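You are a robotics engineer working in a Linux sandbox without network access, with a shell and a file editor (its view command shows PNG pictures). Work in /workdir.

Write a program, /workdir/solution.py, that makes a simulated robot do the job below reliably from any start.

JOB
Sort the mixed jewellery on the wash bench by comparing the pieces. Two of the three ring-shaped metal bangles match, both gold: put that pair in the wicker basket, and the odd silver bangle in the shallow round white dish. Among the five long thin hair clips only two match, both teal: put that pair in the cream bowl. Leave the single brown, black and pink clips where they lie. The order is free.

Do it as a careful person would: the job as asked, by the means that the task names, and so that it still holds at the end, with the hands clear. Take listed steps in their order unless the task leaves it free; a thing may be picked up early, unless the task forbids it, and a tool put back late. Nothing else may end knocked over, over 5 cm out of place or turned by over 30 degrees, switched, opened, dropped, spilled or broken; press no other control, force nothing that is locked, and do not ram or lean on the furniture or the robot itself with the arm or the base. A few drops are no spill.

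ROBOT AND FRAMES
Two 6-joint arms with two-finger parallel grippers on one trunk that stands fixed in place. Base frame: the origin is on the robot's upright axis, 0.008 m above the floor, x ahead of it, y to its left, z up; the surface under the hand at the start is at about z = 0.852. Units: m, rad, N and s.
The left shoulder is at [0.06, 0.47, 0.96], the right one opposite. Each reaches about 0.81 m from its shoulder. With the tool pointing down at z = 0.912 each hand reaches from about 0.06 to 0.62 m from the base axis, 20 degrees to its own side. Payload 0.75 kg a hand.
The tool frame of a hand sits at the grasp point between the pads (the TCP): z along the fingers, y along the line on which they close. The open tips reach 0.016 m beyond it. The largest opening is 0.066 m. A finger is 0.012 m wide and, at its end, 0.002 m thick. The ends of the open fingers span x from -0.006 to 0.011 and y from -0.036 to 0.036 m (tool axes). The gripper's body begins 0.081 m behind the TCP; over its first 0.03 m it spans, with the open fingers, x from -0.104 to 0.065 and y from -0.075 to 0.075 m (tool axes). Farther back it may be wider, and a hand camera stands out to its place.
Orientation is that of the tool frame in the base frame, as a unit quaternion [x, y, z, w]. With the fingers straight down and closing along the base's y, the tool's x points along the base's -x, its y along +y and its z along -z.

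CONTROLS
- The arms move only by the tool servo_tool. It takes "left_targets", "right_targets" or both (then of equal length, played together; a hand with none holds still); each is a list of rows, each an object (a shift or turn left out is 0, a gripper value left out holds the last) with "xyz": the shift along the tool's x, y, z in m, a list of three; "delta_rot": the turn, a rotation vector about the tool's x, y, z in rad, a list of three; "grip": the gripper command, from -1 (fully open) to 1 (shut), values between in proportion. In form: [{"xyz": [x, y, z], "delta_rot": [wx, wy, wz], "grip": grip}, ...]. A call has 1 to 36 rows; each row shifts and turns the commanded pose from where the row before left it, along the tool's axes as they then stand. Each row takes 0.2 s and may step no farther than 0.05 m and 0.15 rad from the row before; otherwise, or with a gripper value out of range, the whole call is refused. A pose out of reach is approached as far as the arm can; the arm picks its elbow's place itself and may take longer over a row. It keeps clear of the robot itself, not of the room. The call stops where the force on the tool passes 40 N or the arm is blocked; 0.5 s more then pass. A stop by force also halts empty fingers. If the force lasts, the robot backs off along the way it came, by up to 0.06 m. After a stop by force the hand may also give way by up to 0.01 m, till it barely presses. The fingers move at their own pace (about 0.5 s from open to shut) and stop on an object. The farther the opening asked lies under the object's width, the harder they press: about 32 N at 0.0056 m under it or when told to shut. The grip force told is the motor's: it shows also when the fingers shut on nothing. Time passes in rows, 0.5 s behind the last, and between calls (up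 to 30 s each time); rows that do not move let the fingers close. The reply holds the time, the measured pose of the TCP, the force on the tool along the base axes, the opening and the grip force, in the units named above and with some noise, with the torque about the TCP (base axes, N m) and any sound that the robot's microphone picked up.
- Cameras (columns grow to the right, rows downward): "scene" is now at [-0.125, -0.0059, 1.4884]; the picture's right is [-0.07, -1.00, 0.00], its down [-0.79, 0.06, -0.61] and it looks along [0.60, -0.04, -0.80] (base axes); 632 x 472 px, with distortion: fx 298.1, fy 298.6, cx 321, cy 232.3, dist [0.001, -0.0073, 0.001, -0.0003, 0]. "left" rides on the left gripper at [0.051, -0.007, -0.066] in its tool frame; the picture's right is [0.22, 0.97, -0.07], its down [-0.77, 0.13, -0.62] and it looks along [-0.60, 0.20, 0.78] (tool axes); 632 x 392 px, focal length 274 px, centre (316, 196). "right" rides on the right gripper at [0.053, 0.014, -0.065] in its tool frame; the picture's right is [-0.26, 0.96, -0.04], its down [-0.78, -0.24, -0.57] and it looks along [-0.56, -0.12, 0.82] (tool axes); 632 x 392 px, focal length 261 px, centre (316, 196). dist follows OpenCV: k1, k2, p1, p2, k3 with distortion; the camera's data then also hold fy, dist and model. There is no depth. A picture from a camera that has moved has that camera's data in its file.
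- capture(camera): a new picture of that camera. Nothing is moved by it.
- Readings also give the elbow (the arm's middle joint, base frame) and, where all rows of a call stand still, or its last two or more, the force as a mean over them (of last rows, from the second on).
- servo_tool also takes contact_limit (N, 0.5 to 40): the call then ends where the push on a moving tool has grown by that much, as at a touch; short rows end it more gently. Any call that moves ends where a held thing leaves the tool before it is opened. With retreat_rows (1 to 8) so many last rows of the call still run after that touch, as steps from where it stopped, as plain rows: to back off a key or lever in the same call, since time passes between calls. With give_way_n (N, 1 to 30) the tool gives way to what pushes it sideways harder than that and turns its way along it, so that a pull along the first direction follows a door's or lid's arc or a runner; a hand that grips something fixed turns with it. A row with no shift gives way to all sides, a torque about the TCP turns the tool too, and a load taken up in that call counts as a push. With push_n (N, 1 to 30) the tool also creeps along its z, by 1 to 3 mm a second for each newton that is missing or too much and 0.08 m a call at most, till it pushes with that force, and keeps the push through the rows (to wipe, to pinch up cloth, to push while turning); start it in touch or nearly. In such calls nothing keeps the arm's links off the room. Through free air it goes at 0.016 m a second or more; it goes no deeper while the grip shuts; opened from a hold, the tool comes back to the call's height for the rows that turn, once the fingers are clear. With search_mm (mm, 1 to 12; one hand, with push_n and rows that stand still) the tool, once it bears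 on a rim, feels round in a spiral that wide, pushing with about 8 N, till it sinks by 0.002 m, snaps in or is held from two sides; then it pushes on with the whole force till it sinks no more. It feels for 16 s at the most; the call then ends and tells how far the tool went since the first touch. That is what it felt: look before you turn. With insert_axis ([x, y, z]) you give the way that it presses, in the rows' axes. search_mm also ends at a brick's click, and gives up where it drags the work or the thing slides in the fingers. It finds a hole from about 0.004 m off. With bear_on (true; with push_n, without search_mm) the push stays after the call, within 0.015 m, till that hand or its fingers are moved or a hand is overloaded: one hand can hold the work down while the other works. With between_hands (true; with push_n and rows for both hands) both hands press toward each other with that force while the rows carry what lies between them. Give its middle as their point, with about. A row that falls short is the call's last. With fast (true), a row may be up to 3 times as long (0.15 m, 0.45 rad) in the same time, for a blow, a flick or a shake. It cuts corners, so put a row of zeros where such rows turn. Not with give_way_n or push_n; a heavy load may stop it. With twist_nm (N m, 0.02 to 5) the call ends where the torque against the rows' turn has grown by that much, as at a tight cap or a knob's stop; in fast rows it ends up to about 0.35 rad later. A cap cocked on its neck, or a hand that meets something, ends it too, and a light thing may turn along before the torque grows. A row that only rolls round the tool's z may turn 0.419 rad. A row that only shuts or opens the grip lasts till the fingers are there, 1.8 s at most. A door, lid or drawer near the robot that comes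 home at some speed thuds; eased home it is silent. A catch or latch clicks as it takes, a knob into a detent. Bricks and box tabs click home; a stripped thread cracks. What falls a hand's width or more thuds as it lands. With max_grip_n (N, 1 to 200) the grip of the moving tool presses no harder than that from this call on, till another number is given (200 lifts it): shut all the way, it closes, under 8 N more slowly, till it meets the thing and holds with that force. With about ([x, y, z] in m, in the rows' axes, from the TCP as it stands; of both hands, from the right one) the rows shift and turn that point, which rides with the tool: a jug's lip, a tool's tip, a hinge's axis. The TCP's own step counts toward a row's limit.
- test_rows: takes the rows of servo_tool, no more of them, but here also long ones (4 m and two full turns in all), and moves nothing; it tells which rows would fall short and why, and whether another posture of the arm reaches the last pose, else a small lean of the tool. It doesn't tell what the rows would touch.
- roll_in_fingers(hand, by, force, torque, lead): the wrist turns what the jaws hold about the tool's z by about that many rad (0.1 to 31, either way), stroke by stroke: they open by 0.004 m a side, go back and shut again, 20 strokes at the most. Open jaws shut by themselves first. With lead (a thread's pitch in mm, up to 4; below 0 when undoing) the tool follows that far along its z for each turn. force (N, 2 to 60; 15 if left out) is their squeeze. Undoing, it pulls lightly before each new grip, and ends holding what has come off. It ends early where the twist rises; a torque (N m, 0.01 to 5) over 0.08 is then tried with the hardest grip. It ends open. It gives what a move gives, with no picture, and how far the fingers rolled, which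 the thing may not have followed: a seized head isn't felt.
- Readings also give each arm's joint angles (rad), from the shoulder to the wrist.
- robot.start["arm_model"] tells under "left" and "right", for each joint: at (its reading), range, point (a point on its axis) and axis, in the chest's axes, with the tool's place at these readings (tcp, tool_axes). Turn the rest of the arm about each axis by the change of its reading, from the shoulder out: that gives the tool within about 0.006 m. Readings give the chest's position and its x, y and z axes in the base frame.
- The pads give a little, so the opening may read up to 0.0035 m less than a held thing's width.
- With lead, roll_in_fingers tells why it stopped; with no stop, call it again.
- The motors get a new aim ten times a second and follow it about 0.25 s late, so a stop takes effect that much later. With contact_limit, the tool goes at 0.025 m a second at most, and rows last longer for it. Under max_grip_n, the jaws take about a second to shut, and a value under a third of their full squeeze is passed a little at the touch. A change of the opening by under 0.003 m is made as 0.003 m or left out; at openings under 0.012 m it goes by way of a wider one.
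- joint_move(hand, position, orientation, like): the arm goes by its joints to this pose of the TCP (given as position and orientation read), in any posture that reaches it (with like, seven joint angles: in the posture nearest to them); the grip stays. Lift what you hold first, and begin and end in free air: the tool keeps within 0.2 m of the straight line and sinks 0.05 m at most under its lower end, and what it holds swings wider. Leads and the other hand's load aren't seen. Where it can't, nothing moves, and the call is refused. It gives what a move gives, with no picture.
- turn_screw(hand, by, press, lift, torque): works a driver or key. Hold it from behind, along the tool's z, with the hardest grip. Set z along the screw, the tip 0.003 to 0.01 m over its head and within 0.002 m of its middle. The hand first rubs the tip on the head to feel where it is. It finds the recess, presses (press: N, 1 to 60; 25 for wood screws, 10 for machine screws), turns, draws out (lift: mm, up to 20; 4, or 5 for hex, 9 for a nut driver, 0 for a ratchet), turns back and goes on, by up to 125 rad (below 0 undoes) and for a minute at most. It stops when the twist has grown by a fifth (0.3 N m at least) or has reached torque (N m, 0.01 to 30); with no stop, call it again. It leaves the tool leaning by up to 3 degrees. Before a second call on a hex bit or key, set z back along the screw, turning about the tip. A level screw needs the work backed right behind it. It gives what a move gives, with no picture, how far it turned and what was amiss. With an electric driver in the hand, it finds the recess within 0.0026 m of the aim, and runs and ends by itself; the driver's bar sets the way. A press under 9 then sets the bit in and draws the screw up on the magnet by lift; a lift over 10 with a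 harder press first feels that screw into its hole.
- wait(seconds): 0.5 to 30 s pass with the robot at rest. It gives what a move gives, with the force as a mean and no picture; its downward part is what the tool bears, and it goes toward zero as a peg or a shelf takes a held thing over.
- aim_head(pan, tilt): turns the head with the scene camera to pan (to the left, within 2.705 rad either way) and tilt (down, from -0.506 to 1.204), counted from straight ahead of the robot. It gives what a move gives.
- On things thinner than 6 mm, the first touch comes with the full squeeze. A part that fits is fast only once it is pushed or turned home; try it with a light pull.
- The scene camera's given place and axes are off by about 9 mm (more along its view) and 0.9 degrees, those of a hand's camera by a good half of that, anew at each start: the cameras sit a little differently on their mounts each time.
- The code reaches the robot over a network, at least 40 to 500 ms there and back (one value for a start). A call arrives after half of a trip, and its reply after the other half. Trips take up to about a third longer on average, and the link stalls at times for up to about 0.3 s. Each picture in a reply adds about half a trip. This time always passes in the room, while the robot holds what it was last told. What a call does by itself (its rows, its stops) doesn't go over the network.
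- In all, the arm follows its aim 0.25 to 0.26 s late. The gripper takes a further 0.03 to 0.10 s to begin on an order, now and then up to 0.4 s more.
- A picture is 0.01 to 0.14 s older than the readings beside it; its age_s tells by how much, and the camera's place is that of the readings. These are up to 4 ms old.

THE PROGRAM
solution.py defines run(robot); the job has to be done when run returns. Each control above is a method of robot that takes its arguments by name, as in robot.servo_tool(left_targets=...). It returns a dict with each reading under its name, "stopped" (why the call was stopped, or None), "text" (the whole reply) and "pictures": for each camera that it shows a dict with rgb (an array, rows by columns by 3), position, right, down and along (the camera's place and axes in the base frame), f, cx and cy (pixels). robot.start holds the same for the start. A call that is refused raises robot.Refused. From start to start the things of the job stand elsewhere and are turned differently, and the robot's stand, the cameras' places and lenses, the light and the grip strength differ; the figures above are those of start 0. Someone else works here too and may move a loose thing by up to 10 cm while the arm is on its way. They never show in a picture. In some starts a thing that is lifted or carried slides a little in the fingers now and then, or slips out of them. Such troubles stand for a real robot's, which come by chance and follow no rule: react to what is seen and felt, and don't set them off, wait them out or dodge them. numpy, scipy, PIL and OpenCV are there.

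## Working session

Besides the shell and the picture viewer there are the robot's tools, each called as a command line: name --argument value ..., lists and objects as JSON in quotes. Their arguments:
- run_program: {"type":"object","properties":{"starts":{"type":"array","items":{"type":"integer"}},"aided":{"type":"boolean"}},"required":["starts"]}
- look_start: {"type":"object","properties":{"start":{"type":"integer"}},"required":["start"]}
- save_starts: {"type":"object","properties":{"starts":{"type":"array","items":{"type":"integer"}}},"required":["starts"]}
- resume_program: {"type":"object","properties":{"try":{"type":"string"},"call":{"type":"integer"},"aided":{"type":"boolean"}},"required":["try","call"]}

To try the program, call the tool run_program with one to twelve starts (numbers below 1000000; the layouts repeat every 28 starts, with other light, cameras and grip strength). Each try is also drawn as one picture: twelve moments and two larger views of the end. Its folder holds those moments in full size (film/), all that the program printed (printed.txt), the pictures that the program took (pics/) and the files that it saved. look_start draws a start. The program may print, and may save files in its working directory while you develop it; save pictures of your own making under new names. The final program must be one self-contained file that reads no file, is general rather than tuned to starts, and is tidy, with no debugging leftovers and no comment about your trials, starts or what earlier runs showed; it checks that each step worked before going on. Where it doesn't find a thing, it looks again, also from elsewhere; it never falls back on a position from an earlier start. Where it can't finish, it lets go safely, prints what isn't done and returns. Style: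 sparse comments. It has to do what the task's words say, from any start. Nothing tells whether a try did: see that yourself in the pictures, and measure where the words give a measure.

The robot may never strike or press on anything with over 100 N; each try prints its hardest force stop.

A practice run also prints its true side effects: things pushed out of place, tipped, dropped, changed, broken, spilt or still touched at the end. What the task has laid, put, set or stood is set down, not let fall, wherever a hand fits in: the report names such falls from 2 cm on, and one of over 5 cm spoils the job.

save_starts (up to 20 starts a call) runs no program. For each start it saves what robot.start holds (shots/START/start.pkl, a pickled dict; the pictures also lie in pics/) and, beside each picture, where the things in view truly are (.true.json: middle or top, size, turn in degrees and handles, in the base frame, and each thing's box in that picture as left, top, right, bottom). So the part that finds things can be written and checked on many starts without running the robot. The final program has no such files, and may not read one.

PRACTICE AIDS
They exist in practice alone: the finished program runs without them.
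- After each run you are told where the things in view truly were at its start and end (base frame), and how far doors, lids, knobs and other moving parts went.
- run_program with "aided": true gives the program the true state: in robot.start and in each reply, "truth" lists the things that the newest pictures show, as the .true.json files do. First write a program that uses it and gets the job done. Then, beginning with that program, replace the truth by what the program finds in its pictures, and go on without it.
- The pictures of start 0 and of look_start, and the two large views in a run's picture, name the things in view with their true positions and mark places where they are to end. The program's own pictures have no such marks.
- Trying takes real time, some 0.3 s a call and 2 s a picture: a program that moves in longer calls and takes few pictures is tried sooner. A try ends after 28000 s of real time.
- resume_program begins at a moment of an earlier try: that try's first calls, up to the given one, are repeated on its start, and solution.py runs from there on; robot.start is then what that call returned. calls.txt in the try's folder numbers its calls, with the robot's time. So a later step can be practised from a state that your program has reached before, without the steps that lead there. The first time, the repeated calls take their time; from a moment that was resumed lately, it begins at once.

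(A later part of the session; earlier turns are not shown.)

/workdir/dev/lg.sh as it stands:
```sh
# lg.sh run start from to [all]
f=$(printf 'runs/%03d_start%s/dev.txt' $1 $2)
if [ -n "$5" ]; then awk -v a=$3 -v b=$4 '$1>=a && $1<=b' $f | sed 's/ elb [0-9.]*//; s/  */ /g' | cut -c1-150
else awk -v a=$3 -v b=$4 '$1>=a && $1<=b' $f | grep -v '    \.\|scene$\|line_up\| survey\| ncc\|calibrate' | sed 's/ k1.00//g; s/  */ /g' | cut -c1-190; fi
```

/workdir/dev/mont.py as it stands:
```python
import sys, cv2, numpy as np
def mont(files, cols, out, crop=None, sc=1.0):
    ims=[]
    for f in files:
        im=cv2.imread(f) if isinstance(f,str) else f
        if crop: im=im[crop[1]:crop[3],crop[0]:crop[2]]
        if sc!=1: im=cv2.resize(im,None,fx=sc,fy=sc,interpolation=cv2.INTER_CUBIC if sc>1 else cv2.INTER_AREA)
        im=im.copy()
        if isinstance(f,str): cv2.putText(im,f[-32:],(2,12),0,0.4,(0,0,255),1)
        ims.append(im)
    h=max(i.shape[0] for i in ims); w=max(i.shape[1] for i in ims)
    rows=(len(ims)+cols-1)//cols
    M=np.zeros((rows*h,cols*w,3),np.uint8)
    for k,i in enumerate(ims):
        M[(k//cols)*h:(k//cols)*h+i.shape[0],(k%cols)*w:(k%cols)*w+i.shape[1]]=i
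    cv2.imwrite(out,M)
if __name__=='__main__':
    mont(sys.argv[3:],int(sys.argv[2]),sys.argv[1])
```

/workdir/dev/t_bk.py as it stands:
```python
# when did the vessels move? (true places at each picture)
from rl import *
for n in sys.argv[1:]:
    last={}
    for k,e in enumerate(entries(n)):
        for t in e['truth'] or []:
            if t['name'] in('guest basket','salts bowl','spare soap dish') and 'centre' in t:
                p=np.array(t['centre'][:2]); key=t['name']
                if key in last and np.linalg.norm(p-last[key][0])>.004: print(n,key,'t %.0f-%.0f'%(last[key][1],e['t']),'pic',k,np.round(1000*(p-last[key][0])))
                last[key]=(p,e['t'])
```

run_program --starts '[62,47,103,101,44,71,90,97,106,94]' --aided true

```text
start 62: the program ran to its end; ended at 317 s after 237 calls; force stops 0; side effects: none; picture: runs/028_start62/film.png
truly, at the start (base frame, m): bangle middle [0.404, 0.239, 0.864], turned -89.0 degrees; guest basket top [0.387, 0.08, 0.864], turned 6.0 degrees; bangle middle [0.293, 0.272, 0.864], turned -108.0 degrees; salts bowl top [0.371, -0.101, 0.863], turned 4.0 degrees; hair clip middle [0.302, -0.192, 0.86], turned -84.0 degrees; bangle middle [0.516, -0.204, 0.864], turned -175.0 degrees; spare soap dish top [0.581, 0.085, 0.863], turned -72.0 degrees; hair clip middle [0.478, -0.379, 0.86], turned -166.0 degrees; hair clip middle [0.314, 0.38, 0.86], turned 33.0 degrees; hair clip middle [0.27, -0.089, 0.86], turned 49.0 degrees; hair clip jaw middle [0.269, -0.091, 0.867], turned to -0.0 degrees (shut 0.0, open 19.0); salts bowl middle [0.371, -0.101, 0.883], turned 4.0 degrees; hair clip jaw middle [0.302, -0.189, 0.867], turned to -0.0 degrees (shut 0.0, open 19.0); guest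 basket middle [0.387, 0.08, 0.882], turned 6.0 degrees; hair clip jaw middle [0.312, 0.379, 0.867], turned to -0.0 degrees (shut 0.0, open 19.0); hair clip jaw middle [0.439, -0.309, 0.867], turned to -0.0 degrees (shut 0.0, open 19.0)
truly, at the end (base frame, m): bangle middle [0.35, 0.07, 0.87], turned -118.0 degrees; guest basket top [0.387, 0.08, 0.864], turned 6.0 degrees; bangle middle [0.419, 0.09, 0.87], turned -141.0 degrees; hair clip middle [0.357, -0.099, 0.898], turned 2.0 degrees; salts bowl top [0.371, -0.101, 0.863], turned 5.0 degrees; hair clip middle [0.368, -0.102, 0.883], turned -84.0 degrees; bangle middle [0.58, 0.087, 0.869], turned -108.0 degrees; spare soap dish top [0.581, 0.085, 0.863], turned -72.0 degrees; hair clip middle [0.478, -0.379, 0.86], turned -166.0 degrees; hair clip middle [0.314, 0.38, 0.86], turned 33.0 degrees; hair clip middle [0.27, -0.089, 0.86], turned 49.0 degrees; hair clip jaw middle [0.312, 0.379, 0.867], turned to -0.0 degrees (shut 0.0, open 19.0); hair clip jaw middle [0.48, -0.378, 0.867], turned to -0.0 degrees (shut 0.0, open 19.0); hand lotion pump middle [0.589, -0.471, 1.025], slid to -0.0 (shut 0.0, open 0.013); wooden spatula middle [0.531, 0.408, 0.86], turned -87.0 degrees; pot lid middle [0.536, -0.312, 0.898], turned -91.0 degrees
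truly, parts that move: hair clip jaw turns from 0 (shut) to 19 (open) degrees: -0 at the start, -0 to -0 on the way, -0 at the end; hair clip jaw turns from 0 (shut) to 19 (open) degrees: -0 at the start, -0 to -0 on the way, -0 at the end; hair clip jaw turns from 0 (shut) to 19 (open) degrees: -0 at the start, -0 to -0 on the way, -0 at the end; hair clip jaw turns from 0 (shut) to 19 (open) degrees: -0 at the start, -0 to -0 on the way, -0 at the end; hair clip jaw turns from 0 (shut) to 19 (open) degrees: -0 at the start, -0 to -0 on the way, -0 at the end; hand lotion pump slides from 0 (shut) to 13 (open) mm: -0 at the start, -0 to -0 on the way, -0 at the end; soap blanks drawer slides from 0 (shut) to 328 (open) mm: 0 at the start, 0 to 0 on the way, 0 at the end; hair clip jaw turns from 0 (shut) to 19 (open) degrees: -0 at the start, -0 to -0 on the way, -0 at the end
All five pieces are sorted.

start 47: the program ran to its end; ended at 328 s after 299 calls; force stops 0; side effects: none; picture: runs/028_start47/film.png
truly, at the start (base frame, m): bangle middle [0.524, 0.295, 0.874], turned -93.0 degrees; guest basket top [0.434, 0.125, 0.874], turned -175.0 degrees; bangle middle [0.425, 0.345, 0.874], turned -88.0 degrees; hair clip middle [0.474, -0.309, 0.869], turned -130.0 degrees; salts bowl top [0.452, -0.12, 0.872], turned -105.0 degrees; hair clip middle [0.429, -0.228, 0.869], turned 174.0 degrees; bangle middle [0.555, -0.095, 0.874], turned 179.0 degrees; spare soap dish top [0.645, 0.062, 0.872], turned -77.0 degrees; hair clip middle [0.423, -0.413, 0.869], turned 117.0 degrees; hair clip middle [0.461, 0.49, 0.869], turned 117.0 degrees; hair clip middle [0.323, -0.205, 0.869], turned -110.0 degrees; hair clip jaw middle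 [0.324, -0.203, 0.876], turned to -0.0 degrees (shut 0.0, open 19.0); salts bowl middle [0.452, -0.12, 0.892], turned -105.0 degrees; hair clip jaw middle [0.432, -0.228, 0.876], turned to -0.0 degrees (shut 0.0, open 19.0); guest basket middle [0.434, 0.125, 0.892], turned -175.0 degrees; hair clip jaw middle [0.462, 0.488, 0.876], turned to -0.0 degrees (shut 0.0, open 19.0)
truly, at the end (base frame, m): bangle middle [0.396, 0.111, 0.88], turned -155.0 degrees; guest basket top [0.434, 0.125, 0.874], turned -175.0 degrees; bangle middle [0.477, 0.141, 0.88], turned -126.0 degrees; hair clip middle [0.448, -0.123, 0.887], turned -136.0 degrees; salts bowl top [0.452, -0.12, 0.872], turned -105.0 degrees; hair clip middle [0.456, -0.114, 0.896], turned 134.0 degrees; bangle middle [0.645, 0.06, 0.879], turned 143.0 degrees; spare soap dish top [0.645, 0.062, 0.872], turned -77.0 degrees; hair clip middle [0.423, -0.413, 0.869], turned 117.0 degrees; hair clip middle [0.461, 0.49, 0.869], turned 117.0 degrees; hair clip middle [0.323, -0.205, 0.869], turned -110.0 degrees; hair clip jaw middle [0.424, -0.415, 0.876], turned to -0.0 degrees (shut 0.0, open 19.0); hair clip jaw middle [0.462, 0.488, 0.876], turned to -0.0 degrees (shut 0.0, open 19.0); hair clip jaw middle [0.324, -0.203, 0.876], turned to -0.0 degrees (shut 0.0, open 19.0); hand lotion pump middle [0.613, -0.474, 1.035], slid to -0.0 (shut 0.0, open 0.013); monday lid middle [0.542, -0.597, 0.886], turned to -0.0 degrees (shut 0.0, open 120.0)
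truly, parts that move: hair clip jaw turns from 0 (shut) to 19 (open) degrees: -0 at the start, -0 to -0 on the way, -0 at the end; hair clip jaw turns from 0 (shut) to 19 (open) degrees: -0 at the start, -0 to -0 on the way, -0 at the end; hair clip jaw turns from 0 (shut) to 19 (open) degrees: -0 at the start, -0 to -0 on the way, -0 at the end; hair clip jaw turns from 0 (shut) to 19 (open) degrees: -0 at the start, -0 to -0 on the way, -0 at the end; hair clip jaw turns from 0 (shut) to 19 (open) degrees: -0 at the start, -0 to -0 on the way, -0 at the end; hand lotion pump slides from 0 (shut) to 13 (open) mm: -0 at the start, -0 to -0 on the way, -0 at the end; soap blanks drawer slides from 0 (shut) to 328 (open) mm: 0 at the start, 0 to 0 on the way, 0 at the end; hair clip jaw turns from 0 (shut) to 19 (open) degrees: -0 at the start, -0 to -0 on the way, -0 at the end
All five pieces are sorted.

start 103: the program ran to its end; ended at 318 s after 310 calls; force stops 0; side effects: none; picture: runs/028_start103/film.png
truly, at the start (base frame, m): bangle middle [0.524, 0.295, 0.874], turned -93.0 degrees; guest basket top [0.434, 0.126, 0.874], turned -175.0 degrees; bangle middle [0.425, 0.345, 0.874], turned -88.0 degrees; hair clip middle [0.474, -0.309, 0.869], turned -130.0 degrees; salts bowl top [0.452, -0.12, 0.872], turned -105.0 degrees; hair clip middle [0.429, -0.228, 0.869], turned 174.0 degrees; bangle middle [0.555, -0.095, 0.874], turned 179.0 degrees; spare soap dish top [0.645, 0.062, 0.872], turned -77.0 degrees; hair clip middle [0.423, -0.413, 0.869], turned 117.0 degrees; hair clip middle [0.461, 0.49, 0.869], turned 117.0 degrees; hair clip middle [0.323, -0.205, 0.869], turned -110.0 degrees; hair clip jaw middle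 [0.324, -0.203, 0.876], turned to -0.0 degrees (shut 0.0, open 19.0); salts bowl middle [0.452, -0.12, 0.892], turned -105.0 degrees; hair clip jaw middle [0.432, -0.228, 0.876], turned to -0.0 degrees (shut 0.0, open 19.0); guest basket middle [0.434, 0.126, 0.892], turned -175.0 degrees; hair clip jaw middle [0.462, 0.488, 0.876], turned to -0.0 degrees (shut 0.0, open 19.0)
truly, at the end (base frame, m): bangle middle [0.47, 0.136, 0.88], turned -65.0 degrees; guest basket top [0.432, 0.125, 0.874], turned -175.0 degrees; bangle middle [0.392, 0.105, 0.88], turned -126.0 degrees; hair clip middle [0.442, -0.122, 0.89], turned -129.0 degrees; salts bowl top [0.448, -0.122, 0.872], turned -106.0 degrees; hair clip middle [0.454, -0.108, 0.895], turned -173.0 degrees; bangle middle [0.644, 0.062, 0.879], turned 73.0 degrees; spare soap dish top [0.641, 0.061, 0.872], turned -76.0 degrees; hair clip middle [0.423, -0.413, 0.869], turned 117.0 degrees; hair clip middle [0.461, 0.49, 0.869], turned 117.0 degrees; hair clip middle [0.323, -0.205, 0.869], turned -110.0 degrees; hair clip jaw middle [0.424, -0.415, 0.876], turned to -0.0 degrees (shut 0.0, open 19.0); hair clip jaw middle [0.462, 0.488, 0.876], turned to -0.0 degrees (shut 0.0, open 19.0); hair clip jaw middle [0.324, -0.203, 0.876], turned to -0.0 degrees (shut 0.0, open 19.0); hand lotion pump middle [0.613, -0.474, 1.035], slid to -0.0 (shut 0.0, open 0.013); monday lid middle [0.542, -0.597, 0.886], turned to -0.0 degrees (shut 0.0, open 120.0)
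truly, parts that move: hair clip jaw turns from 0 (shut) to 19 (open) degrees: -0 at the start, -0 to -0 on the way, -0 at the end; hair clip jaw turns from 0 (shut) to 19 (open) degrees: -0 at the start, -0 to -0 on the way, -0 at the end; hair clip jaw turns from 0 (shut) to 19 (open) degrees: -0 at the start, -0 to -0 on the way, -0 at the end; hair clip jaw turns from 0 (shut) to 19 (open) degrees: -0 at the start, -0 to -0 on the way, -0 at the end; hair clip jaw turns from 0 (shut) to 19 (open) degrees: -0 at the start, -0 to -0 on the way, -0 at the end; hand lotion pump slides from 0 (shut) to 13 (open) mm: -0 at the start, -0 to -0 on the way, -0 at the end; soap blanks drawer slides from 0 (shut) to 328 (open) mm: 0 at the start, 0 to 0 on the way, 0 at the end; hair clip jaw turns from 0 (shut) to 19 (open) degrees: -0 at the start, -0 to -0 on the way, -0 at the end
All five pieces are sorted.

start 101: the program ran to its end; ended at 316 s after 248 calls; force stops 0; side effects: none; picture: runs/028_start101/film.png
truly, at the start (base frame, m): bangle middle [0.491, 0.281, 0.867], turned -89.0 degrees; guest basket top [0.395, 0.122, 0.867], turned 175.0 degrees; bangle middle [0.353, 0.285, 0.867], turned -68.0 degrees; hair clip middle [0.535, -0.23, 0.863], turned 19.0 degrees; salts bowl top [0.433, -0.144, 0.866], turned 80.0 degrees; bangle middle [0.553, -0.115, 0.867], turned -26.0 degrees; spare soap dish top [0.603, 0.049, 0.866], turned -74.0 degrees; hair clip middle [0.481, -0.328, 0.863], turned -154.0 degrees; hair clip middle [0.313, -0.14, 0.863], turned 86.0 degrees; guest basket middle [0.395, 0.122, 0.887], turned 175.0 degrees; hair clip jaw middle [0.313, -0.143, 0.87], turned to -0.0 degrees (shut 0.0, open 19.0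); salts bowl middle [0.433, -0.144, 0.885], turned 80.0 degrees; hair clip jaw middle [0.358, -0.362, 0.87], turned to -0.0 degrees (shut 0.0, open 19.0); hair clip jaw middle [0.532, -0.231, 0.87], turned to -0.0 degrees (shut 0.0, open 19.0); hair clip jaw middle [0.483, -0.327, 0.87], turned to -0.0 degrees (shut 0.0, open 19.0); spare soap dish middle [0.603, 0.049, 0.875], turned -74.0 degrees
truly, at the end (base frame, m): bangle middle [0.439, 0.13, 0.873], turned -52.0 degrees; guest basket top [0.397, 0.123, 0.867], turned 175.0 degrees; bangle middle [0.357, 0.112, 0.873], turned -81.0 degrees; hair clip middle [0.426, -0.134, 0.899], turned 39.0 degrees; salts bowl top [0.433, -0.144, 0.866], turned 80.0 degrees; bangle middle [0.599, 0.05, 0.872], turned 39.0 degrees; spare soap dish top [0.602, 0.05, 0.866], turned -74.0 degrees; hair clip middle [0.481, -0.328, 0.863], turned -154.0 degrees; hair clip middle [0.313, -0.14, 0.863], turned 86.0 degrees; hair clip jaw middle [0.456, 0.411, 0.87], turned to -0.0 degrees (shut 0.0, open 19.0); hair clip jaw middle [0.483, -0.327, 0.87], turned to -0.0 degrees (shut 0.0, open 19.0); hand lotion pump middle [0.633, -0.476, 1.028], slid to -0.0 (shut 0.0, open 0.013); hair clip jaw middle [0.313, -0.143, 0.87], turned to -0.0 degrees (shut 0.0, open 19.0); wooden spatula middle [0.576, 0.403, 0.863], turned -87.0 degrees; pot lid middle [0.58, -0.317, 0.9], turned -91.0 degrees; monday lid middle [0.571, -0.606, 0.879], turned to -0.0 degrees (shut 0.0, open 120.0)
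truly, parts that move: hair clip jaw turns from 0 (shut) to 19 (open) degrees: -0 at the start, -0 to -0 on the way, -0 at the end; hair clip jaw turns from 0 (shut) to 19 (open) degrees: -0 at the start, -0 to -0 on the way, -0 at the end; hair clip jaw turns from 0 (shut) to 19 (open) degrees: -0 at the start, -0 to -0 on the way, -0 at the end; hair clip jaw turns from 0 (shut) to 19 (open) degrees: -0 at the start, -0 to -0 on the way, -0 at the end; hair clip jaw turns from 0 (shut) to 19 (open) degrees: -0 at the start, -0 to -0 on the way, -0 at the end; hand lotion pump slides from 0 (shut) to 13 (open) mm: -0 at the start, -0 to -0 on the way, -0 at the end; soap blanks drawer slides from 0 (shut) to 328 (open) mm: 0 at the start, 0 to 0 on the way, 0 at the end; hair clip jaw turns from 0 (shut) to 19 (open) degrees: -0 at the start, -0 to -0 on the way, -0 at the end
All five pieces are sorted.

start 44: the program ran to its end; ended at 265 s after 268 calls; force stops 0; side effects: none; picture: runs/028_start44/film.png
truly, at the start (base frame, m): bangle middle [0.405, 0.333, 0.875], turned 42.0 degrees; guest basket top [0.336, 0.143, 0.875], turned 5.0 degrees; bangle middle [0.282, 0.359, 0.875], turned -89.0 degrees; hair clip middle [0.377, -0.153, 0.871], turned -21.0 degrees; salts bowl top [0.386, -0.064, 0.874], turned -94.0 degrees; hair clip middle [0.311, -0.251, 0.871], turned 87.0 degrees; bangle middle [0.542, -0.02, 0.875], turned -159.0 degrees; spare soap dish top [0.575, 0.108, 0.873], turned -82.0 degrees; hair clip middle [0.402, 0.478, 0.871], turned -31.0 degrees; hair clip middle [0.311, -0.12, 0.871], turned -93.0 degrees; hair clip jaw middle [0.312, -0.117, 0.878], turned to -0.0 degrees (shut 0.0, open 19.0);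 salts bowl middle [0.386, -0.064, 0.896], turned -94.0 degrees; guest basket middle [0.336, 0.143, 0.895], turned 5.0 degrees; hair clip jaw middle [0.374, -0.152, 0.878], turned to -0.0 degrees (shut 0.0, open 19.0); water jug middle [0.554, 0.28, 0.932], turned -124.0 degrees; hair clip jaw middle [0.311, -0.254, 0.878], turned to -0.0 degrees (shut 0.0, open 19.0)
truly, at the end (base frame, m): bangle middle [0.372, 0.163, 0.881], turned 103.0 degrees; guest basket top [0.336, 0.143, 0.875], turned 5.0 degrees; bangle middle [0.303, 0.134, 0.881], turned -121.0 degrees; hair clip middle [0.375, -0.078, 0.908], turned -63.0 degrees; salts bowl top [0.383, -0.072, 0.874], turned -98.0 degrees; hair clip middle [0.38, -0.069, 0.895], turned 44.0 degrees; bangle middle [0.576, 0.11, 0.88], turned 170.0 degrees; spare soap dish top [0.576, 0.109, 0.873], turned -82.0 degrees; hair clip middle [0.43, -0.295, 0.871], turned 147.0 degrees; hair clip middle [0.402, 0.478, 0.871], turned -31.0 degrees; hair clip middle [0.311, -0.12, 0.871], turned -93.0 degrees; hair clip jaw middle [0.399, 0.48, 0.878], turned to -0.0 degrees (shut 0.0, open 19.0); hair clip jaw middle [0.432, -0.297, 0.878], turned to -0.0 degrees (shut 0.0, open 19.0); wooden spatula middle [0.488, 0.469, 0.871], turned -80.0 degrees; face mask cup middle [0.556, 0.445, 0.899], turned -84.0 degrees; guest basket middle [0.336, 0.143, 0.895], turned 5.0 degrees
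truly, parts that move: hair clip jaw turns from 0 (shut) to 19 (open) degrees: -0 at the start, -0 to -0 on the way, -0 at the end; hair clip jaw turns from 0 (shut) to 19 (open) degrees: -0 at the start, -0 to -0 on the way, -0 at the end; hair clip jaw turns from 0 (shut) to 19 (open) degrees: -0 at the start, -0 to -0 on the way, -0 at the end; hair clip jaw turns from 0 (shut) to 19 (open) degrees: -0 at the start, -0 to -0 on the way, -0 at the end; hair clip jaw turns from 0 (shut) to 19 (open) degrees: -0 at the start, -0 to -0 on the way, -0 at the end; soap blanks drawer slides from 0 (shut) to 328 (open) mm: 0 at the start, 0 to 0 on the way, 0 at the end; hair clip jaw turns from 0 (shut) to 19 (open) degrees: -0 at the start, -0 to -0 on the way, -0 at the end; hair clip jaw turns from 0 (shut) to 19 (open) degrees: -0 at the start, -0 to -0 on the way, -0 at the end
All five pieces are sorted.

start 71: the program ran to its end; ended at 249 s after 245 calls; force stops 0; side effects: none; picture: runs/028_start71/film.png
truly, at the start (base frame, m): bangle middle [0.463, 0.304, 0.862], turned -84.0 degrees; guest basket top [0.395, 0.111, 0.862], turned -6.0 degrees; bangle middle [0.32, 0.267, 0.862], turned 101.0 degrees; salts bowl top [0.455, -0.089, 0.861], turned -67.0 degrees; hair clip middle [0.51, -0.275, 0.858], turned 129.0 degrees; bangle middle [0.581, -0.03, 0.862], turned -80.0 degrees; spare soap dish top [0.61, 0.071, 0.86], turned -67.0 degrees; hair clip middle [0.54, -0.382, 0.858], turned -90.0 degrees; hair clip middle [0.334, 0.327, 0.858], turned -18.0 degrees; hair clip middle [0.359, -0.089, 0.858], turned -69.0 degrees; hair clip jaw middle [0.358, -0.086, 0.865], turned to -0.0 degrees (shut 0.0, open 19.0); guest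 basket middle [0.395, 0.111, 0.881], turned -6.0 degrees; salts bowl middle [0.455, -0.089, 0.882], turned -67.0 degrees; hair clip jaw middle [0.331, 0.327, 0.865], turned to -0.0 degrees (shut 0.0, open 19.0); hair clip jaw middle [0.556, -0.109, 0.865], turned to -0.0 degrees (shut 0.0, open 19.0); hair clip jaw middle [0.512, -0.277, 0.865], turned to -0.0 degrees (shut 0.0, open 19.0)
truly, at the end (base frame, m): bangle middle [0.353, 0.104, 0.868], turned -63.0 degrees; guest basket top [0.395, 0.111, 0.862], turned -6.0 degrees; bangle middle [0.434, 0.098, 0.868], turned 72.0 degrees; hair clip middle [0.44, -0.087, 0.892], turned -118.0 degrees; salts bowl top [0.448, -0.088, 0.861], turned -72.0 degrees; hair clip middle [0.445, -0.089, 0.881], turned 146.0 degrees; bangle middle [0.61, 0.072, 0.867], turned -53.0 degrees; spare soap dish top [0.61, 0.071, 0.86], turned -67.0 degrees; hair clip middle [0.54, -0.382, 0.858], turned -90.0 degrees; hair clip middle [0.334, 0.327, 0.858], turned -18.0 degrees; hair clip middle [0.359, -0.089, 0.858], turned -69.0 degrees; hair clip jaw middle [0.331, 0.327, 0.865], turned to -0.0 degrees (shut 0.0, open 19.0); wooden spatula middle [0.54, 0.427, 0.858], turned -80.0 degrees; hair clip jaw middle [0.54, -0.379, 0.865], turned to -0.0 degrees (shut 0.0, open 19.0); cleaning sponge middle [0.548, 0.629, 0.874]; face mask cup middle [0.608, 0.404, 0.886], turned -84.0 degrees
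truly, parts that move: hair clip jaw turns from 0 (shut) to 19 (open) degrees: -0 at the start, -0 to -0 on the way, -0 at the end; hair clip jaw turns from 0 (shut) to 19 (open) degrees: -0 at the start, -0 to -0 on the way, -0 at the end; hair clip jaw turns from 0 (shut) to 19 (open) degrees: -0 at the start, -0 to -0 on the way, -0 at the end; hair clip jaw turns from 0 (shut) to 19 (open) degrees: -0 at the start, -0 to -0 on the way, -0 at the end; hair clip jaw turns from 0 (shut) to 19 (open) degrees: -0 at the start, -0 to -0 on the way, -0 at the end; soap blanks drawer slides from 0 (shut) to 328 (open) mm: 0 at the start, 0 to 0 on the way, 0 at the end; hair clip jaw turns from 0 (shut) to 19 (open) degrees: -0 at the start, -0 to -0 on the way, -0 at the end; oils drawer slides from 0 (shut) to 328 (open) mm: 0 at the start, 0 to 0 on the way, 0 at the end
All five pieces are sorted.

start 90: the program ran to its end; ended at 345 s after 321 calls; force stops 0; side effects: none; picture: runs/028_start90/film.png
truly, at the start (base frame, m): bangle middle [0.404, 0.239, 0.864], turned -89.0 degrees; guest basket top [0.387, 0.08, 0.864], turned 6.0 degrees; bangle middle [0.293, 0.272, 0.864], turned -108.0 degrees; salts bowl top [0.371, -0.101, 0.863], turned 4.0 degrees; hair clip middle [0.302, -0.192, 0.86], turned -84.0 degrees; bangle middle [0.516, -0.204, 0.864], turned -175.0 degrees; spare soap dish top [0.581, 0.085, 0.863], turned -72.0 degrees; hair clip middle [0.478, -0.379, 0.86], turned -166.0 degrees; hair clip middle [0.314, 0.38, 0.86], turned 33.0 degrees; hair clip middle [0.27, -0.089, 0.86], turned 49.0 degrees; hair clip jaw middle [0.269, -0.091, 0.867], turned to -0.0 degrees (shut 0.0, open 19.0); salts bowl middle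 [0.371, -0.101, 0.883], turned 4.0 degrees; hair clip jaw middle [0.302, -0.189, 0.867], turned to -0.0 degrees (shut 0.0, open 19.0); guest basket middle [0.387, 0.08, 0.882], turned 6.0 degrees; hair clip jaw middle [0.439, -0.309, 0.867], turned to -0.0 degrees (shut 0.0, open 19.0); hair clip jaw middle [0.312, 0.379, 0.867], turned to -0.0 degrees (shut 0.0, open 19.0)
truly, at the end (base frame, m): bangle middle [0.364, 0.08, 0.87], turned -61.0 degrees; guest basket top [0.396, 0.104, 0.864], turned 17.0 degrees; bangle middle [0.435, 0.117, 0.87], turned -131.0 degrees; salts bowl top [0.371, -0.101, 0.863], turned 4.0 degrees; hair clip middle [0.365, -0.105, 0.881], turned -86.0 degrees; bangle middle [0.583, 0.086, 0.869], turned -172.0 degrees; spare soap dish top [0.581, 0.085, 0.863], turned -72.0 degrees; hair clip middle [0.478, -0.379, 0.86], turned -166.0 degrees; hair clip middle [0.27, -0.089, 0.86], turned 49.0 degrees; hair clip jaw middle [0.312, 0.379, 0.867], turned to -0.0 degrees (shut 0.0, open 19.0); hair clip jaw middle [0.48, -0.378, 0.867], turned to -0.0 degrees (shut 0.0, open 19.0); hand lotion pump middle [0.589, -0.471, 1.025], slid to -0.0 (shut 0.0, open 0.013); wooden spatula middle [0.531, 0.408, 0.86], turned -87.0 degrees; pot lid middle [0.536, -0.312, 0.898], turned -91.0 degrees; monday lid middle [0.528, -0.597, 0.877], turned to -0.0 degrees (shut 0.0, open 120.0); hand lotion bottle middle [0.59, -0.463, 0.929], turned -1.0 degrees
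truly, parts that move: hair clip jaw turns from 0 (shut) to 19 (open) degrees: -0 at the start, -0 to -0 on the way, -0 at the end; hair clip jaw turns from 0 (shut) to 19 (open) degrees: -0 at the start, -0 to -0 on the way, -0 at the end; hair clip jaw turns from 0 (shut) to 19 (open) degrees: -0 at the start, -0 to -0 on the way, -0 at the end; hair clip jaw turns from 0 (shut) to 19 (open) degrees: -0 at the start, -0 to -0 on the way, -0 at the end; hair clip jaw turns from 0 (shut) to 19 (open) degrees: -0 at the start, -0 to -0 on the way, -0 at the end; hand lotion pump slides from 0 (shut) to 13 (open) mm: -0 at the start, -0 to -0 on the way, -0 at the end; soap blanks drawer slides from 0 (shut) to 328 (open) mm: 0 at the start, 0 to 0 on the way, 0 at the end; hair clip jaw turns from 0 (shut) to 19 (open) degrees: -0 at the start, -0 to -0 on the way, -0 at the end
A move ended early: stopped in row 5 (right hand): the held thing left the tool; the commanded pose is now the measured one
The teal clip slipped out of the fingers.
All five pieces are sorted.

start 97: the program ran to its end; ended at 270 s after 264 calls; force stops 0; side effects: none; picture: runs/028_start97/film.png
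truly, at the start (base frame, m): bangle middle [0.491, 0.242, 0.875], turned 97.0 degrees; guest basket top [0.413, 0.075, 0.875], turned 169.0 degrees; bangle middle [0.355, 0.266, 0.875], turned 42.0 degrees; hair clip middle [0.372, -0.251, 0.87], turned 52.0 degrees; salts bowl top [0.413, -0.118, 0.873], turned -123.0 degrees; hair clip middle [0.443, -0.251, 0.87], turned 132.0 degrees; bangle middle [0.527, -0.102, 0.875], turned 12.0 degrees; spare soap dish top [0.62, 0.014, 0.873], turned -79.0 degrees; hair clip middle [0.299, -0.295, 0.87], turned 145.0 degrees; hair clip middle [0.301, -0.121, 0.87], turned -134.0 degrees; hair clip jaw middle [0.303, -0.118, 0.878], turned to -0.0 degrees (shut 0.0, open 19.0); salts bowl middle [0.413, -0.118, 0.895], turned -123.0 degrees; hair clip jaw middle [0.37, -0.253, 0.878], turned to -0.0 degrees (shut 0.0, open 19.0); hair clip jaw middle [0.301, -0.297, 0.878], turned to -0.0 degrees (shut 0.0, open 19.0); hair clip jaw middle [0.445, -0.253, 0.878], turned to -0.0 degrees (shut 0.0, open 19.0); guest basket middle [0.413, 0.075, 0.895], turned 169.0 degrees
truly, at the end (base frame, m): bangle middle [0.46, 0.073, 0.881], turned 111.0 degrees; guest basket top [0.411, 0.075, 0.875], turned 169.0 degrees; bangle middle [0.37, 0.066, 0.881], turned -8.0 degrees; hair clip middle [0.394, -0.106, 0.906], turned 87.0 degrees; salts bowl top [0.4, -0.11, 0.873], turned -124.0 degrees; bangle middle [0.609, 0.013, 0.88], turned -28.0 degrees; spare soap dish top [0.609, 0.017, 0.873], turned -77.0 degrees; hair clip middle [0.299, -0.295, 0.87], turned 145.0 degrees; hair clip middle [0.301, -0.121, 0.87], turned -134.0 degrees; hair clip jaw middle [0.301, -0.297, 0.878], turned to -0.0 degrees (shut 0.0, open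 19.0); hand lotion pump middle [0.568, -0.499, 1.035], slid to -0.0 (shut 0.0, open 0.013); hair clip jaw middle [0.48, 0.345, 0.878], turned to -0.0 degrees (shut 0.0, open 19.0); pot lid middle [0.532, -0.335, 0.91], turned -97.0 degrees; hand lotion bottle middle [0.569, -0.491, 0.939], turned -7.0 degrees; monday lid middle [0.493, -0.621, 0.886], turned to -0.0 degrees (shut 0.0, open 120.0); hand balm pot middle [0.532, -0.335, 0.89], turned -97.0 degrees
truly, parts that move: hair clip jaw turns from 0 (shut) to 19 (open) degrees: -0 at the start, -0 to -0 on the way, -0 at the end; hair clip jaw turns from 0 (shut) to 19 (open) degrees: -0 at the start, -0 to -0 on the way, -0 at the end; hair clip jaw turns from 0 (shut) to 19 (open) degrees: -0 at the start, -0 to -0 on the way, -0 at the end; hair clip jaw turns from 0 (shut) to 19 (open) degrees: -0 at the start, -0 to -0 on the way, -0 at the end; hair clip jaw turns from 0 (shut) to 19 (open) degrees: -0 at the start, -0 to -0 on the way, -0 at the end; hand lotion pump slides from 0 (shut) to 13 (open) mm: -0 at the start, -0 to -0 on the way, -0 at the end; soap blanks drawer slides from 0 (shut) to 328 (open) mm: 0 at the start, 0 to 0 on the way, 0 at the end; hair clip jaw turns from 0 (shut) to 19 (open) degrees: -0 at the start, -0 to -0 on the way, -0 at the end
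All five pieces are sorted.

start 106: the program ran to its end; ended at 373 s after 276 calls; force stops 0; side effects: none; picture: runs/028_start106/film.png
truly, at the start (base frame, m): bangle middle [0.541, 0.339, 0.867], turned 161.0 degrees; guest basket top [0.425, 0.054, 0.867], turned -3.0 degrees; bangle middle [0.377, 0.203, 0.867], turned 136.0 degrees; hair clip middle [0.448, -0.351, 0.863], turned 20.0 degrees; salts bowl top [0.411, -0.101, 0.866], turned 54.0 degrees; hair clip middle [0.29, -0.264, 0.863], turned 54.0 degrees; bangle middle [0.524, -0.125, 0.867], turned -94.0 degrees; spare soap dish top [0.631, -0.002, 0.866], turned -97.0 degrees; hair clip middle [0.42, -0.467, 0.863], turned 173.0 degrees; hair clip middle [0.383, 0.375, 0.863], turned -1.0 degrees; hair clip middle [0.328, -0.109, 0.863], turned -98.0 degrees; guest basket middle [0.425, 0.054, 0.886], turned -3.0 degrees; hair clip jaw middle [0.329, -0.106, 0.87], turned to -0.0 degrees (shut 0.0, open 19.0); hair clip jaw middle [0.288, -0.267, 0.87], turned to -0.0 degrees (shut 0.0, open 19.0); salts bowl middle [0.411, -0.101, 0.886], turned 54.0 degrees; hair clip jaw middle [0.381, 0.375, 0.87], turned to -0.0 degrees (shut 0.0, open 19.0)
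truly, at the end (base frame, m): bangle middle [0.47, 0.055, 0.873], turned 172.0 degrees; guest basket top [0.423, 0.053, 0.867], turned -3.0 degrees; bangle middle [0.381, 0.044, 0.873], turned 96.0 degrees; hair clip middle [0.414, -0.116, 0.888], turned 37.0 degrees; salts bowl top [0.411, -0.101, 0.866], turned 54.0 degrees; hair clip middle [0.407, -0.104, 0.88], turned 45.0 degrees; bangle middle [0.632, 0.0, 0.872], turned -97.0 degrees; spare soap dish top [0.631, -0.002, 0.866], turned -97.0 degrees; hair clip middle [0.42, -0.467, 0.863], turned 173.0 degrees; hair clip middle [0.383, 0.375, 0.863], turned -1.0 degrees; hair clip middle [0.328, -0.109, 0.863], turned -98.0 degrees; hair clip jaw middle [0.381, 0.375, 0.87], turned to -0.0 degrees (shut 0.0, open 19.0); hair clip jaw middle [0.423, -0.467, 0.87], turned to -0.0 degrees (shut 0.0, open 19.0); hand lotion pump middle [0.603, -0.512, 1.028], slid to -0.0 (shut 0.0, open 0.013); pot lid middle [0.558, -0.351, 0.901], turned -94.0 degrees; hand balm pot middle [0.558, -0.351, 0.882], turned -94.0 degrees
truly, parts that move: hair clip jaw turns from 0 (shut) to 19 (open) degrees: -0 at the start, -0 to -0 on the way, -0 at the end; hair clip jaw turns from 0 (shut) to 19 (open) degrees: -0 at the start, -0 to -0 on the way, -0 at the end; hair clip jaw turns from 0 (shut) to 19 (open) degrees: -0 at the start, -0 to -0 on the way, -0 at the end; hair clip jaw turns from 0 (shut) to 19 (open) degrees: -0 at the start, -0 to -0 on the way, -0 at the end; hair clip jaw turns from 0 (shut) to 19 (open) degrees: -0 at the start, -0 to -0 on the way, -0 at the end; hand lotion pump slides from 0 (shut) to 13 (open) mm: -0 at the start, -0 to -0 on the way, -0 at the end; hair clip jaw turns from 0 (shut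) to 19 (open) degrees: -0 at the start, -0 to -0 on the way, -0 at the end; soap blanks drawer slides from 0 (shut) to 328 (open) mm: 0 at the start, 0 to 0 on the way, 0 at the end
All five pieces are sorted.

start 94: the program ran to its end; ended at 333 s after 258 calls; force stops 0; side effects: none; picture: runs/028_start94/film.png
truly, at the start (base frame, m): bangle middle [0.433, 0.281, 0.873], turned -145.0 degrees; guest basket top [0.398, 0.086, 0.873], turned 1.0 degrees; bangle middle [0.319, 0.266, 0.873], turned -38.0 degrees; hair clip middle [0.533, -0.199, 0.869], turned -66.0 degrees; salts bowl top [0.441, -0.131, 0.872], turned -105.0 degrees; hair clip middle [0.375, -0.231, 0.869], turned 80.0 degrees; bangle middle [0.544, -0.083, 0.873], turned 85.0 degrees; spare soap dish top [0.607, 0.08, 0.872], turned -93.0 degrees; hair clip middle [0.363, -0.376, 0.869], turned 103.0 degrees; hair clip middle [0.468, 0.453, 0.869], turned 134.0 degrees; hair clip middle [0.345, -0.14, 0.869], turned 72.0 degrees; hair clip jaw middle [0.344, -0.143, 0.876], turned to -0.0 degrees (shut 0.0, open 19.0); guest basket middle [0.398, 0.086, 0.892], turned 1.0 degrees; hair clip jaw middle [0.374, -0.234, 0.876], turned to -0.0 degrees (shut 0.0, open 19.0); salts bowl middle [0.441, -0.131, 0.894], turned -105.0 degrees; hair clip jaw middle [0.364, -0.379, 0.876], turned to -0.0 degrees (shut 0.0, open 19.0)
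truly, at the end (base frame, m): bangle middle [0.359, 0.071, 0.879], turned -158.0 degrees; guest basket top [0.398, 0.086, 0.873], turned 1.0 degrees; bangle middle [0.435, 0.096, 0.879], turned -55.0 degrees; hair clip middle [0.441, -0.128, 0.897], turned -21.0 degrees; salts bowl top [0.436, -0.134, 0.872], turned -105.0 degrees; hair clip middle [0.434, -0.141, 0.889], turned 43.0 degrees; bangle middle [0.606, 0.078, 0.878], turned 65.0 degrees; spare soap dish top [0.607, 0.08, 0.872], turned -93.0 degrees; hair clip middle [0.363, -0.376, 0.869], turned 103.0 degrees; hair clip middle [0.468, 0.453, 0.869], turned 134.0 degrees; hair clip middle [0.345, -0.14, 0.869], turned 72.0 degrees; hair clip jaw middle [0.364, -0.379, 0.876], turned to -0.0 degrees (shut 0.0, open 19.0); hair clip jaw middle [0.47, 0.451, 0.876], turned to -0.0 degrees (shut 0.0, open 19.0); wooden spatula middle [0.542, 0.442, 0.869], turned -82.0 degrees; hair clip jaw middle [0.344, -0.143, 0.876], turned to -0.0 degrees (shut 0.0, open 19.0); hair clip jaw middle [0.434, -0.14, 0.898], turned to -0.0 degrees (shut 0.0, open 19.0)
truly, parts that move: hair clip jaw turns from 0 (shut) to 19 (open) degrees: -0 at the start, -0 to -0 on the way, -0 at the end; hair clip jaw turns from 0 (shut) to 19 (open) degrees: -0 at the start, -0 to -0 on the way, -0 at the end; hair clip jaw turns from 0 (shut) to 19 (open) degrees: -0 at the start, -0 to -0 on the way, -0 at the end; hair clip jaw turns from 0 (shut) to 19 (open) degrees: -0 at the start, -0 to -0 on the way, -0 at the end; soap blanks drawer slides from 0 (shut) to 328 (open) mm: 0 at the start, 0 to 0 on the way, 0 at the end; hair clip jaw turns from 0 (shut) to 19 (open) degrees: -0 at the start, -0 to -0 on the way, -0 at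 the end; hand lotion pump slides from 0 (shut) to 13 (open) mm: -0 at the start, -0 to -0 on the way, -0 at the end; hair clip jaw turns from 0 (shut) to 19 (open) degrees: -0 at the start, -0 to -0 on the way, -0 at the end
All five pieces are sorted.
```

```bash
cd /workdir && cp -r src src_v15 && python3 dev/t_bk.py 28:90 28:97; python3 dev/brief.py 28:90 28:97 28:106 28:103
```

```text
28:90 guest basket t 326-333 pic 46 [ 9. 24.]
28:97 salts bowl t 149-159 pic 31 [-10.   3.]
28:97 salts bowl t 194-204 pic 39 [-3.  5.]
28:97 spare soap dish t 255-266 pic 48 [-11.   3.]
== runs/028_start90
7 gold 0.294,0.270 l p0 r0 c0.13 .86 .84 T0,1,2 shut4 rel0.1 set-1,-1,-1 .79
57 gold 0.408,0.240 l p0 r0 c0.28 .87 .86 T0,-1,3 shut6 rel0.3 set1,-1,-1 .77
106 teal 0.307,-0.195 r p0 r0 c1.82 .80 .79 T-1,-1,0 shut11 rel1.5 STOP@136.0 LOST@141.1
141 teal 0.326,-0.152 r p20 r-8 c6.52 .56 .57 T-3,0,0 shut8 rel1.6 rim2,-2,-2(0.76) set0,0,-1 cov0.8
189 teal 0.449,-0.315 r p10 r0 c3.94 .74 .69 T0,1,1 shut11 rel2.9 rim5,-4,-3(0.69) set1,2,1 cov2.2
238 silver 0.527,-0.210 r p0 r0 c0.07 BENCH .83 .79 .77 T0,0,2 shut6 rel0.1 set1,1,0
293 silver 0.301,-0.203 l p41 r8 c4.99 .80 .76 T2,-2,2 shut3 rel2.4 RESYNC@326.5 rim0,0,0(0.00) set1,0,-1 .74
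== runs/028_start97
6 gold 0.351,0.285 l p0 r0 c0.09 .79 NONE give@14.3
17 gold 0.394,0.368 l p0 r0 c0.11 .78
21 gold 0.394,0.368 l p0 r0 c0.11 .82 .82 T-1,1,2 shut4 rel0.1 set0,0,-1 .73
66 gold 0.486,0.264 l p10 r0 c0.37 .82 .71 .71 T0,2,5 shut4 rel0.2 set1,2,-2 .70
114 teal 0.457,-0.234 r p10 r0 c1.79 .81 .77 T0,0,0 shut12 rel1.2 rim2,-6,0(0.68) set0,-1,-1 cov1.4
162 teal 0.379,-0.229 r p0 r0 c3.59 .81 .73 T0,1,0 shut12 rel3.3 rim4,-5,-2(0.48) set0,0,0 cov2.5
207 silver 0.532,-0.076 r p47 r8 c10.4 .83 .76 .77 T0,2,3 shut8 rel8.1 rim-2,2,-4(0.89) set1,2,1 .67
== runs/028_start106
8 gold 0.395,0.215 l p0 r0 c0.21 .89
14 gold 0.395,0.215 l p10 r0 c0.21 .84 .82 T0,-1,0 shut6 rel0.1 set0,-1,0 .80
76 gold 0.568,0.355 l p20 r0 c0.69 .87 .77 T0,-1,4 shut4 rel0.2 set1,0,-2 .69
139 teal 0.300,-0.263 r p0 r0 c2.12 .71 .63 .65 .61 T-2,0,-1 shut10 rel2.1 rim6,4,-2(0.71) set1,0,-2 cov0.9
199 teal 0.459,-0.352 r p10 r0 c4.69 .78 .68 .69 T-1,0,1 shut10 rel4.0 rim8,5,-2(0.74) set1,0,0 cov2.0 I2
265 silver 0.545,-0.112 r p10 r-8 c1.57 BENCH .80 NONE give@289.0
295 silver 0.545,-0.112 r p41 r0 c10.4 NONE
310 silver 0.522,-0.181 r p47 r8 c10.1 .79 .79 T2,1,-3 shut4 rel7.2 rim-4,6,0(0.61) set3,2,7 .65
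== runs/028_start103
6 gold 0.430,0.360 l p0 r0 c0.09 .82 .84 T-1,-1,2 shut3 rel0.1 set0,-1,-2 .77
50 gold 0.532,0.307 l p10 r0 c0.38 .85 NONE give@58.1
62 gold 0.578,0.382 l p10 r0 c0.40 .87 .83 .81 T1,3,2 shut6 rel0.2 set1,-1,-2 .75
112 teal 0.471,-0.313 r p10 r0 c2.33 .79 .65 .62 T1,0,-1 shut11 rel1.6 rim3,-2,-2(0.54) set0,2,0 cov1.0
159 teal 0.428,-0.231 r p0 r0 c4.63 .73 .71 T-1,0,1 shut11 rel4.1 rim5,-4,-6(0.57) set6,1,5 cov2.0
204 silver 0.562,-0.095 r p28 r0 c1.05 BENCH .85 .77 T1,1,1 shut6 rel0.2 set2,1,1
260 silver 0.357,-0.019 l p35 r0 c9.87 .79 .63 T1,-2,0 shut7 rel8.4 rim-1,-2,-4(0.84) set3,0,5 .57
```

```bash
cd /workdir && sh dev/lg.sh 28 90 312 345 a | cut -c1-200; grep RESYNC runs/028_start90/dev.txt; python3 dev/rl.py 28:90 45 46 47 48
```

```text
 312.5 . l 1 [ 0.2714 -0.2201 0.8667] lag [ 3.4 -1. -1.5] F [-10.0, 32.7, 0.3] 0.0256 
 312.5 touch [ 0.0022 -0.0023 0.0019]
 314.4 . l 2 [ 0.2726 -0.221 0.8657] lag [ 4.6 -2. -2.5] F [-5.0, 17.9, 0.4] 0.0092 
 315.2 . l 1 [ 0.2731 -0.2217 0.8645] lag [ 5.1 -2.7 -1.2] F [-9.3, 34.1, 0.5] 0.0092 
 316.1 . l 1 [ 0.2731 -0.2217 0.8639] lag [ 5.1 -2.7 0.8] F [-7.0, 21.4, 2.6] 0.0092 
 316.9 . l 1 [ 0.2733 -0.2222 0.8633] lag [ 5.3 -3.2 2.6] F [-5.1, 17.7, 3.3] 0.0092 
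 317.7 . l 1 [ 0.2741 -0.2234 0.8636] lag [ 6.1 -4.3 5.4] F [2.1, -5.5, 5.5] 0.0092 
 318.6 . l 1 [ 0.2741 -0.2237 0.8634] lag [ 6.1 -4.5 7.7] F [-5.5, 19.1, 6.5] 0.0092 
 319.5 . l 1 [ 0.2741 -0.224 0.8632] lag [ 6.1 -4.8 9.9] F [-6.7, 23.8, 7.2] 0.0092 
 320.3 . l 1 [ 0.2744 -0.2249 0.8634] lag [ 6.3 -5.6 12.6] F [-3.5, 8.5, 8.7] 0.0092 
 321.2 . l 1 [ 0.2742 -0.2257 0.8636] lag [ 6.1 -6.4 15.2] F [0.3, -4.0, 9.7] 0.0092 
 322.0 . l 1 [ 0.275 -0.2266 0.8634] lag [ 6.9 -7.2 17.5] F [3.7, -15.7, 11.6] 0.0092 
 322.9 . l 1 [ 0.2784 -0.2289 0.8635] lag [ 3.5 -2.3 2.1] F [-10.2, 33.2, 0.5] 0.0093 
 324.1 . l 2 [ 0.2803 -0.2292 0.8637] lag [ 5.4 -2.5 2.3] F [1.8, -10.6, 5.2] 0.0034 
 324.1 shut 0.0034
 325.3 . l 3 [ 0.2812 -0.229 0.9168] lag [ 6.3 -2.5 -6. ] F [-5.9, 22.1, -1.7] 0.0034 
 325.3 pic 43 scene
 325.3 ncc dish 0.9984 1
 325.3 release 2.37 [0. 0. 0.0172] [-39.0977 -16. ]
 326.5 . l 17 [ 0.2804 -0.2258 0.9508] lag [-259.8 -358.2 -6.6] F [-4.4, 14.1, -0.5] 0.0034 
 326.5 RESYNC left hand out of reach, approached as far as the arm can: row 1 (row 1: the arm is stretched; short by 0.011 m and 0.0 rad)
 326.5 pic 44 scene
 326.5 ncc dish 0.9987 1
 326.5 pic 45 left {ngle 0.313,-0.210,0.086 y174 t6}
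 326.5 rim [0. 0. 0.] 0
 331.7 . l 21 [0.5567 0.061 0.9153] lag [-3.8 -3.8 -0.4] F [-22.2, 10.2, -1.0] 0.0034 
 332.6 . l 1 [0.5606 0.0641 0.9167] lag [-3.6 -4.6 1. ] F [-21.8, 10.3, -0.9] 0.0034 
 332.6 pic 46 scene
 332.6 ncc dish 0.7567 0.3263
 333.6 . l 1 [0.5629 0.0647 0.9126] lag [-1.4 -4. 4.9] F [-3.1, 0.4, 5.6] 0.0034 
 334.4 . l 1 [0.562 0.0653 0.9057] lag [-0.9 -3.5 6. ] F [4.6, -4.1, 6.3] 0.0034 
 335.3 . l 1 [0.5618 0.0634 0.9036] lag [-0.3 -5. 11.8] F [6.1, -3.6, 8.3] 0.0034 
 336.1 . l 1 [0.5611 0.0648 0.8905] lag [-0.9 -3.7 6.7] F [3.0, -2.3, 5.7] 0.0034 
 336.9 . l 1 [0.5615 0.0652 0.8868] lag [-0.5 -3.4 5.6] F [3.6, -2.5, 5.3] 0.0034 
 336.9 set True [ 0.001 0.0002 -0.0008] 0.0034
 338.6 . l 2 [0.5616 0.0651 0.8866] lag [-0.4 -3.5 5.4] F [7.8, -4.4, 1.6] 0.0144 
 340.4 . l 6 [0.5409 0.1309 0.9559] lag [ 2.8 -4. -22. ] F [21.9, -9.6, -0.1] 0.0144 
 341.8 . l 2 [0.5391 0.1314 0.9566] lag [ 1.1 -3.5 -21.3] F [20.7, -11.9, -0.4] 0.066 
 341.8 pic 47 left {ngle 0.440,0.117,0.005 y-131 t0} {ngle 0.588,0.086,0.004 y-172 t0} {dish 0.586,0.085,-0.001 y-72 t0}
 341.8 spot <silver 0.585,0.086,0.003 y0 k1.00 s0.74 t0.01>
 345.0 . l 11 [0.2535 0.4472 1.0633] lag [ 3.6 -2.5 -5.3] F [10.5, -1.5, 6.5] 0.066 
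 345.0 pic 48 scene
 345.0 survey <bowl 0.371,-0.102,0.000 y0 k0.95 s0.82 t0.05> <dish 0.585,0.085,0.000 y0 k1.03 s0.85 t0.03> <basket 0.399,0.101,0.000 y17 k0.96 s0.58 t
 326.5 RESYNC left hand out of reach, approached as far as the arm can: row 1 (row 1: the arm is stretched; short by 0.011 m and 0.0 rad)
```

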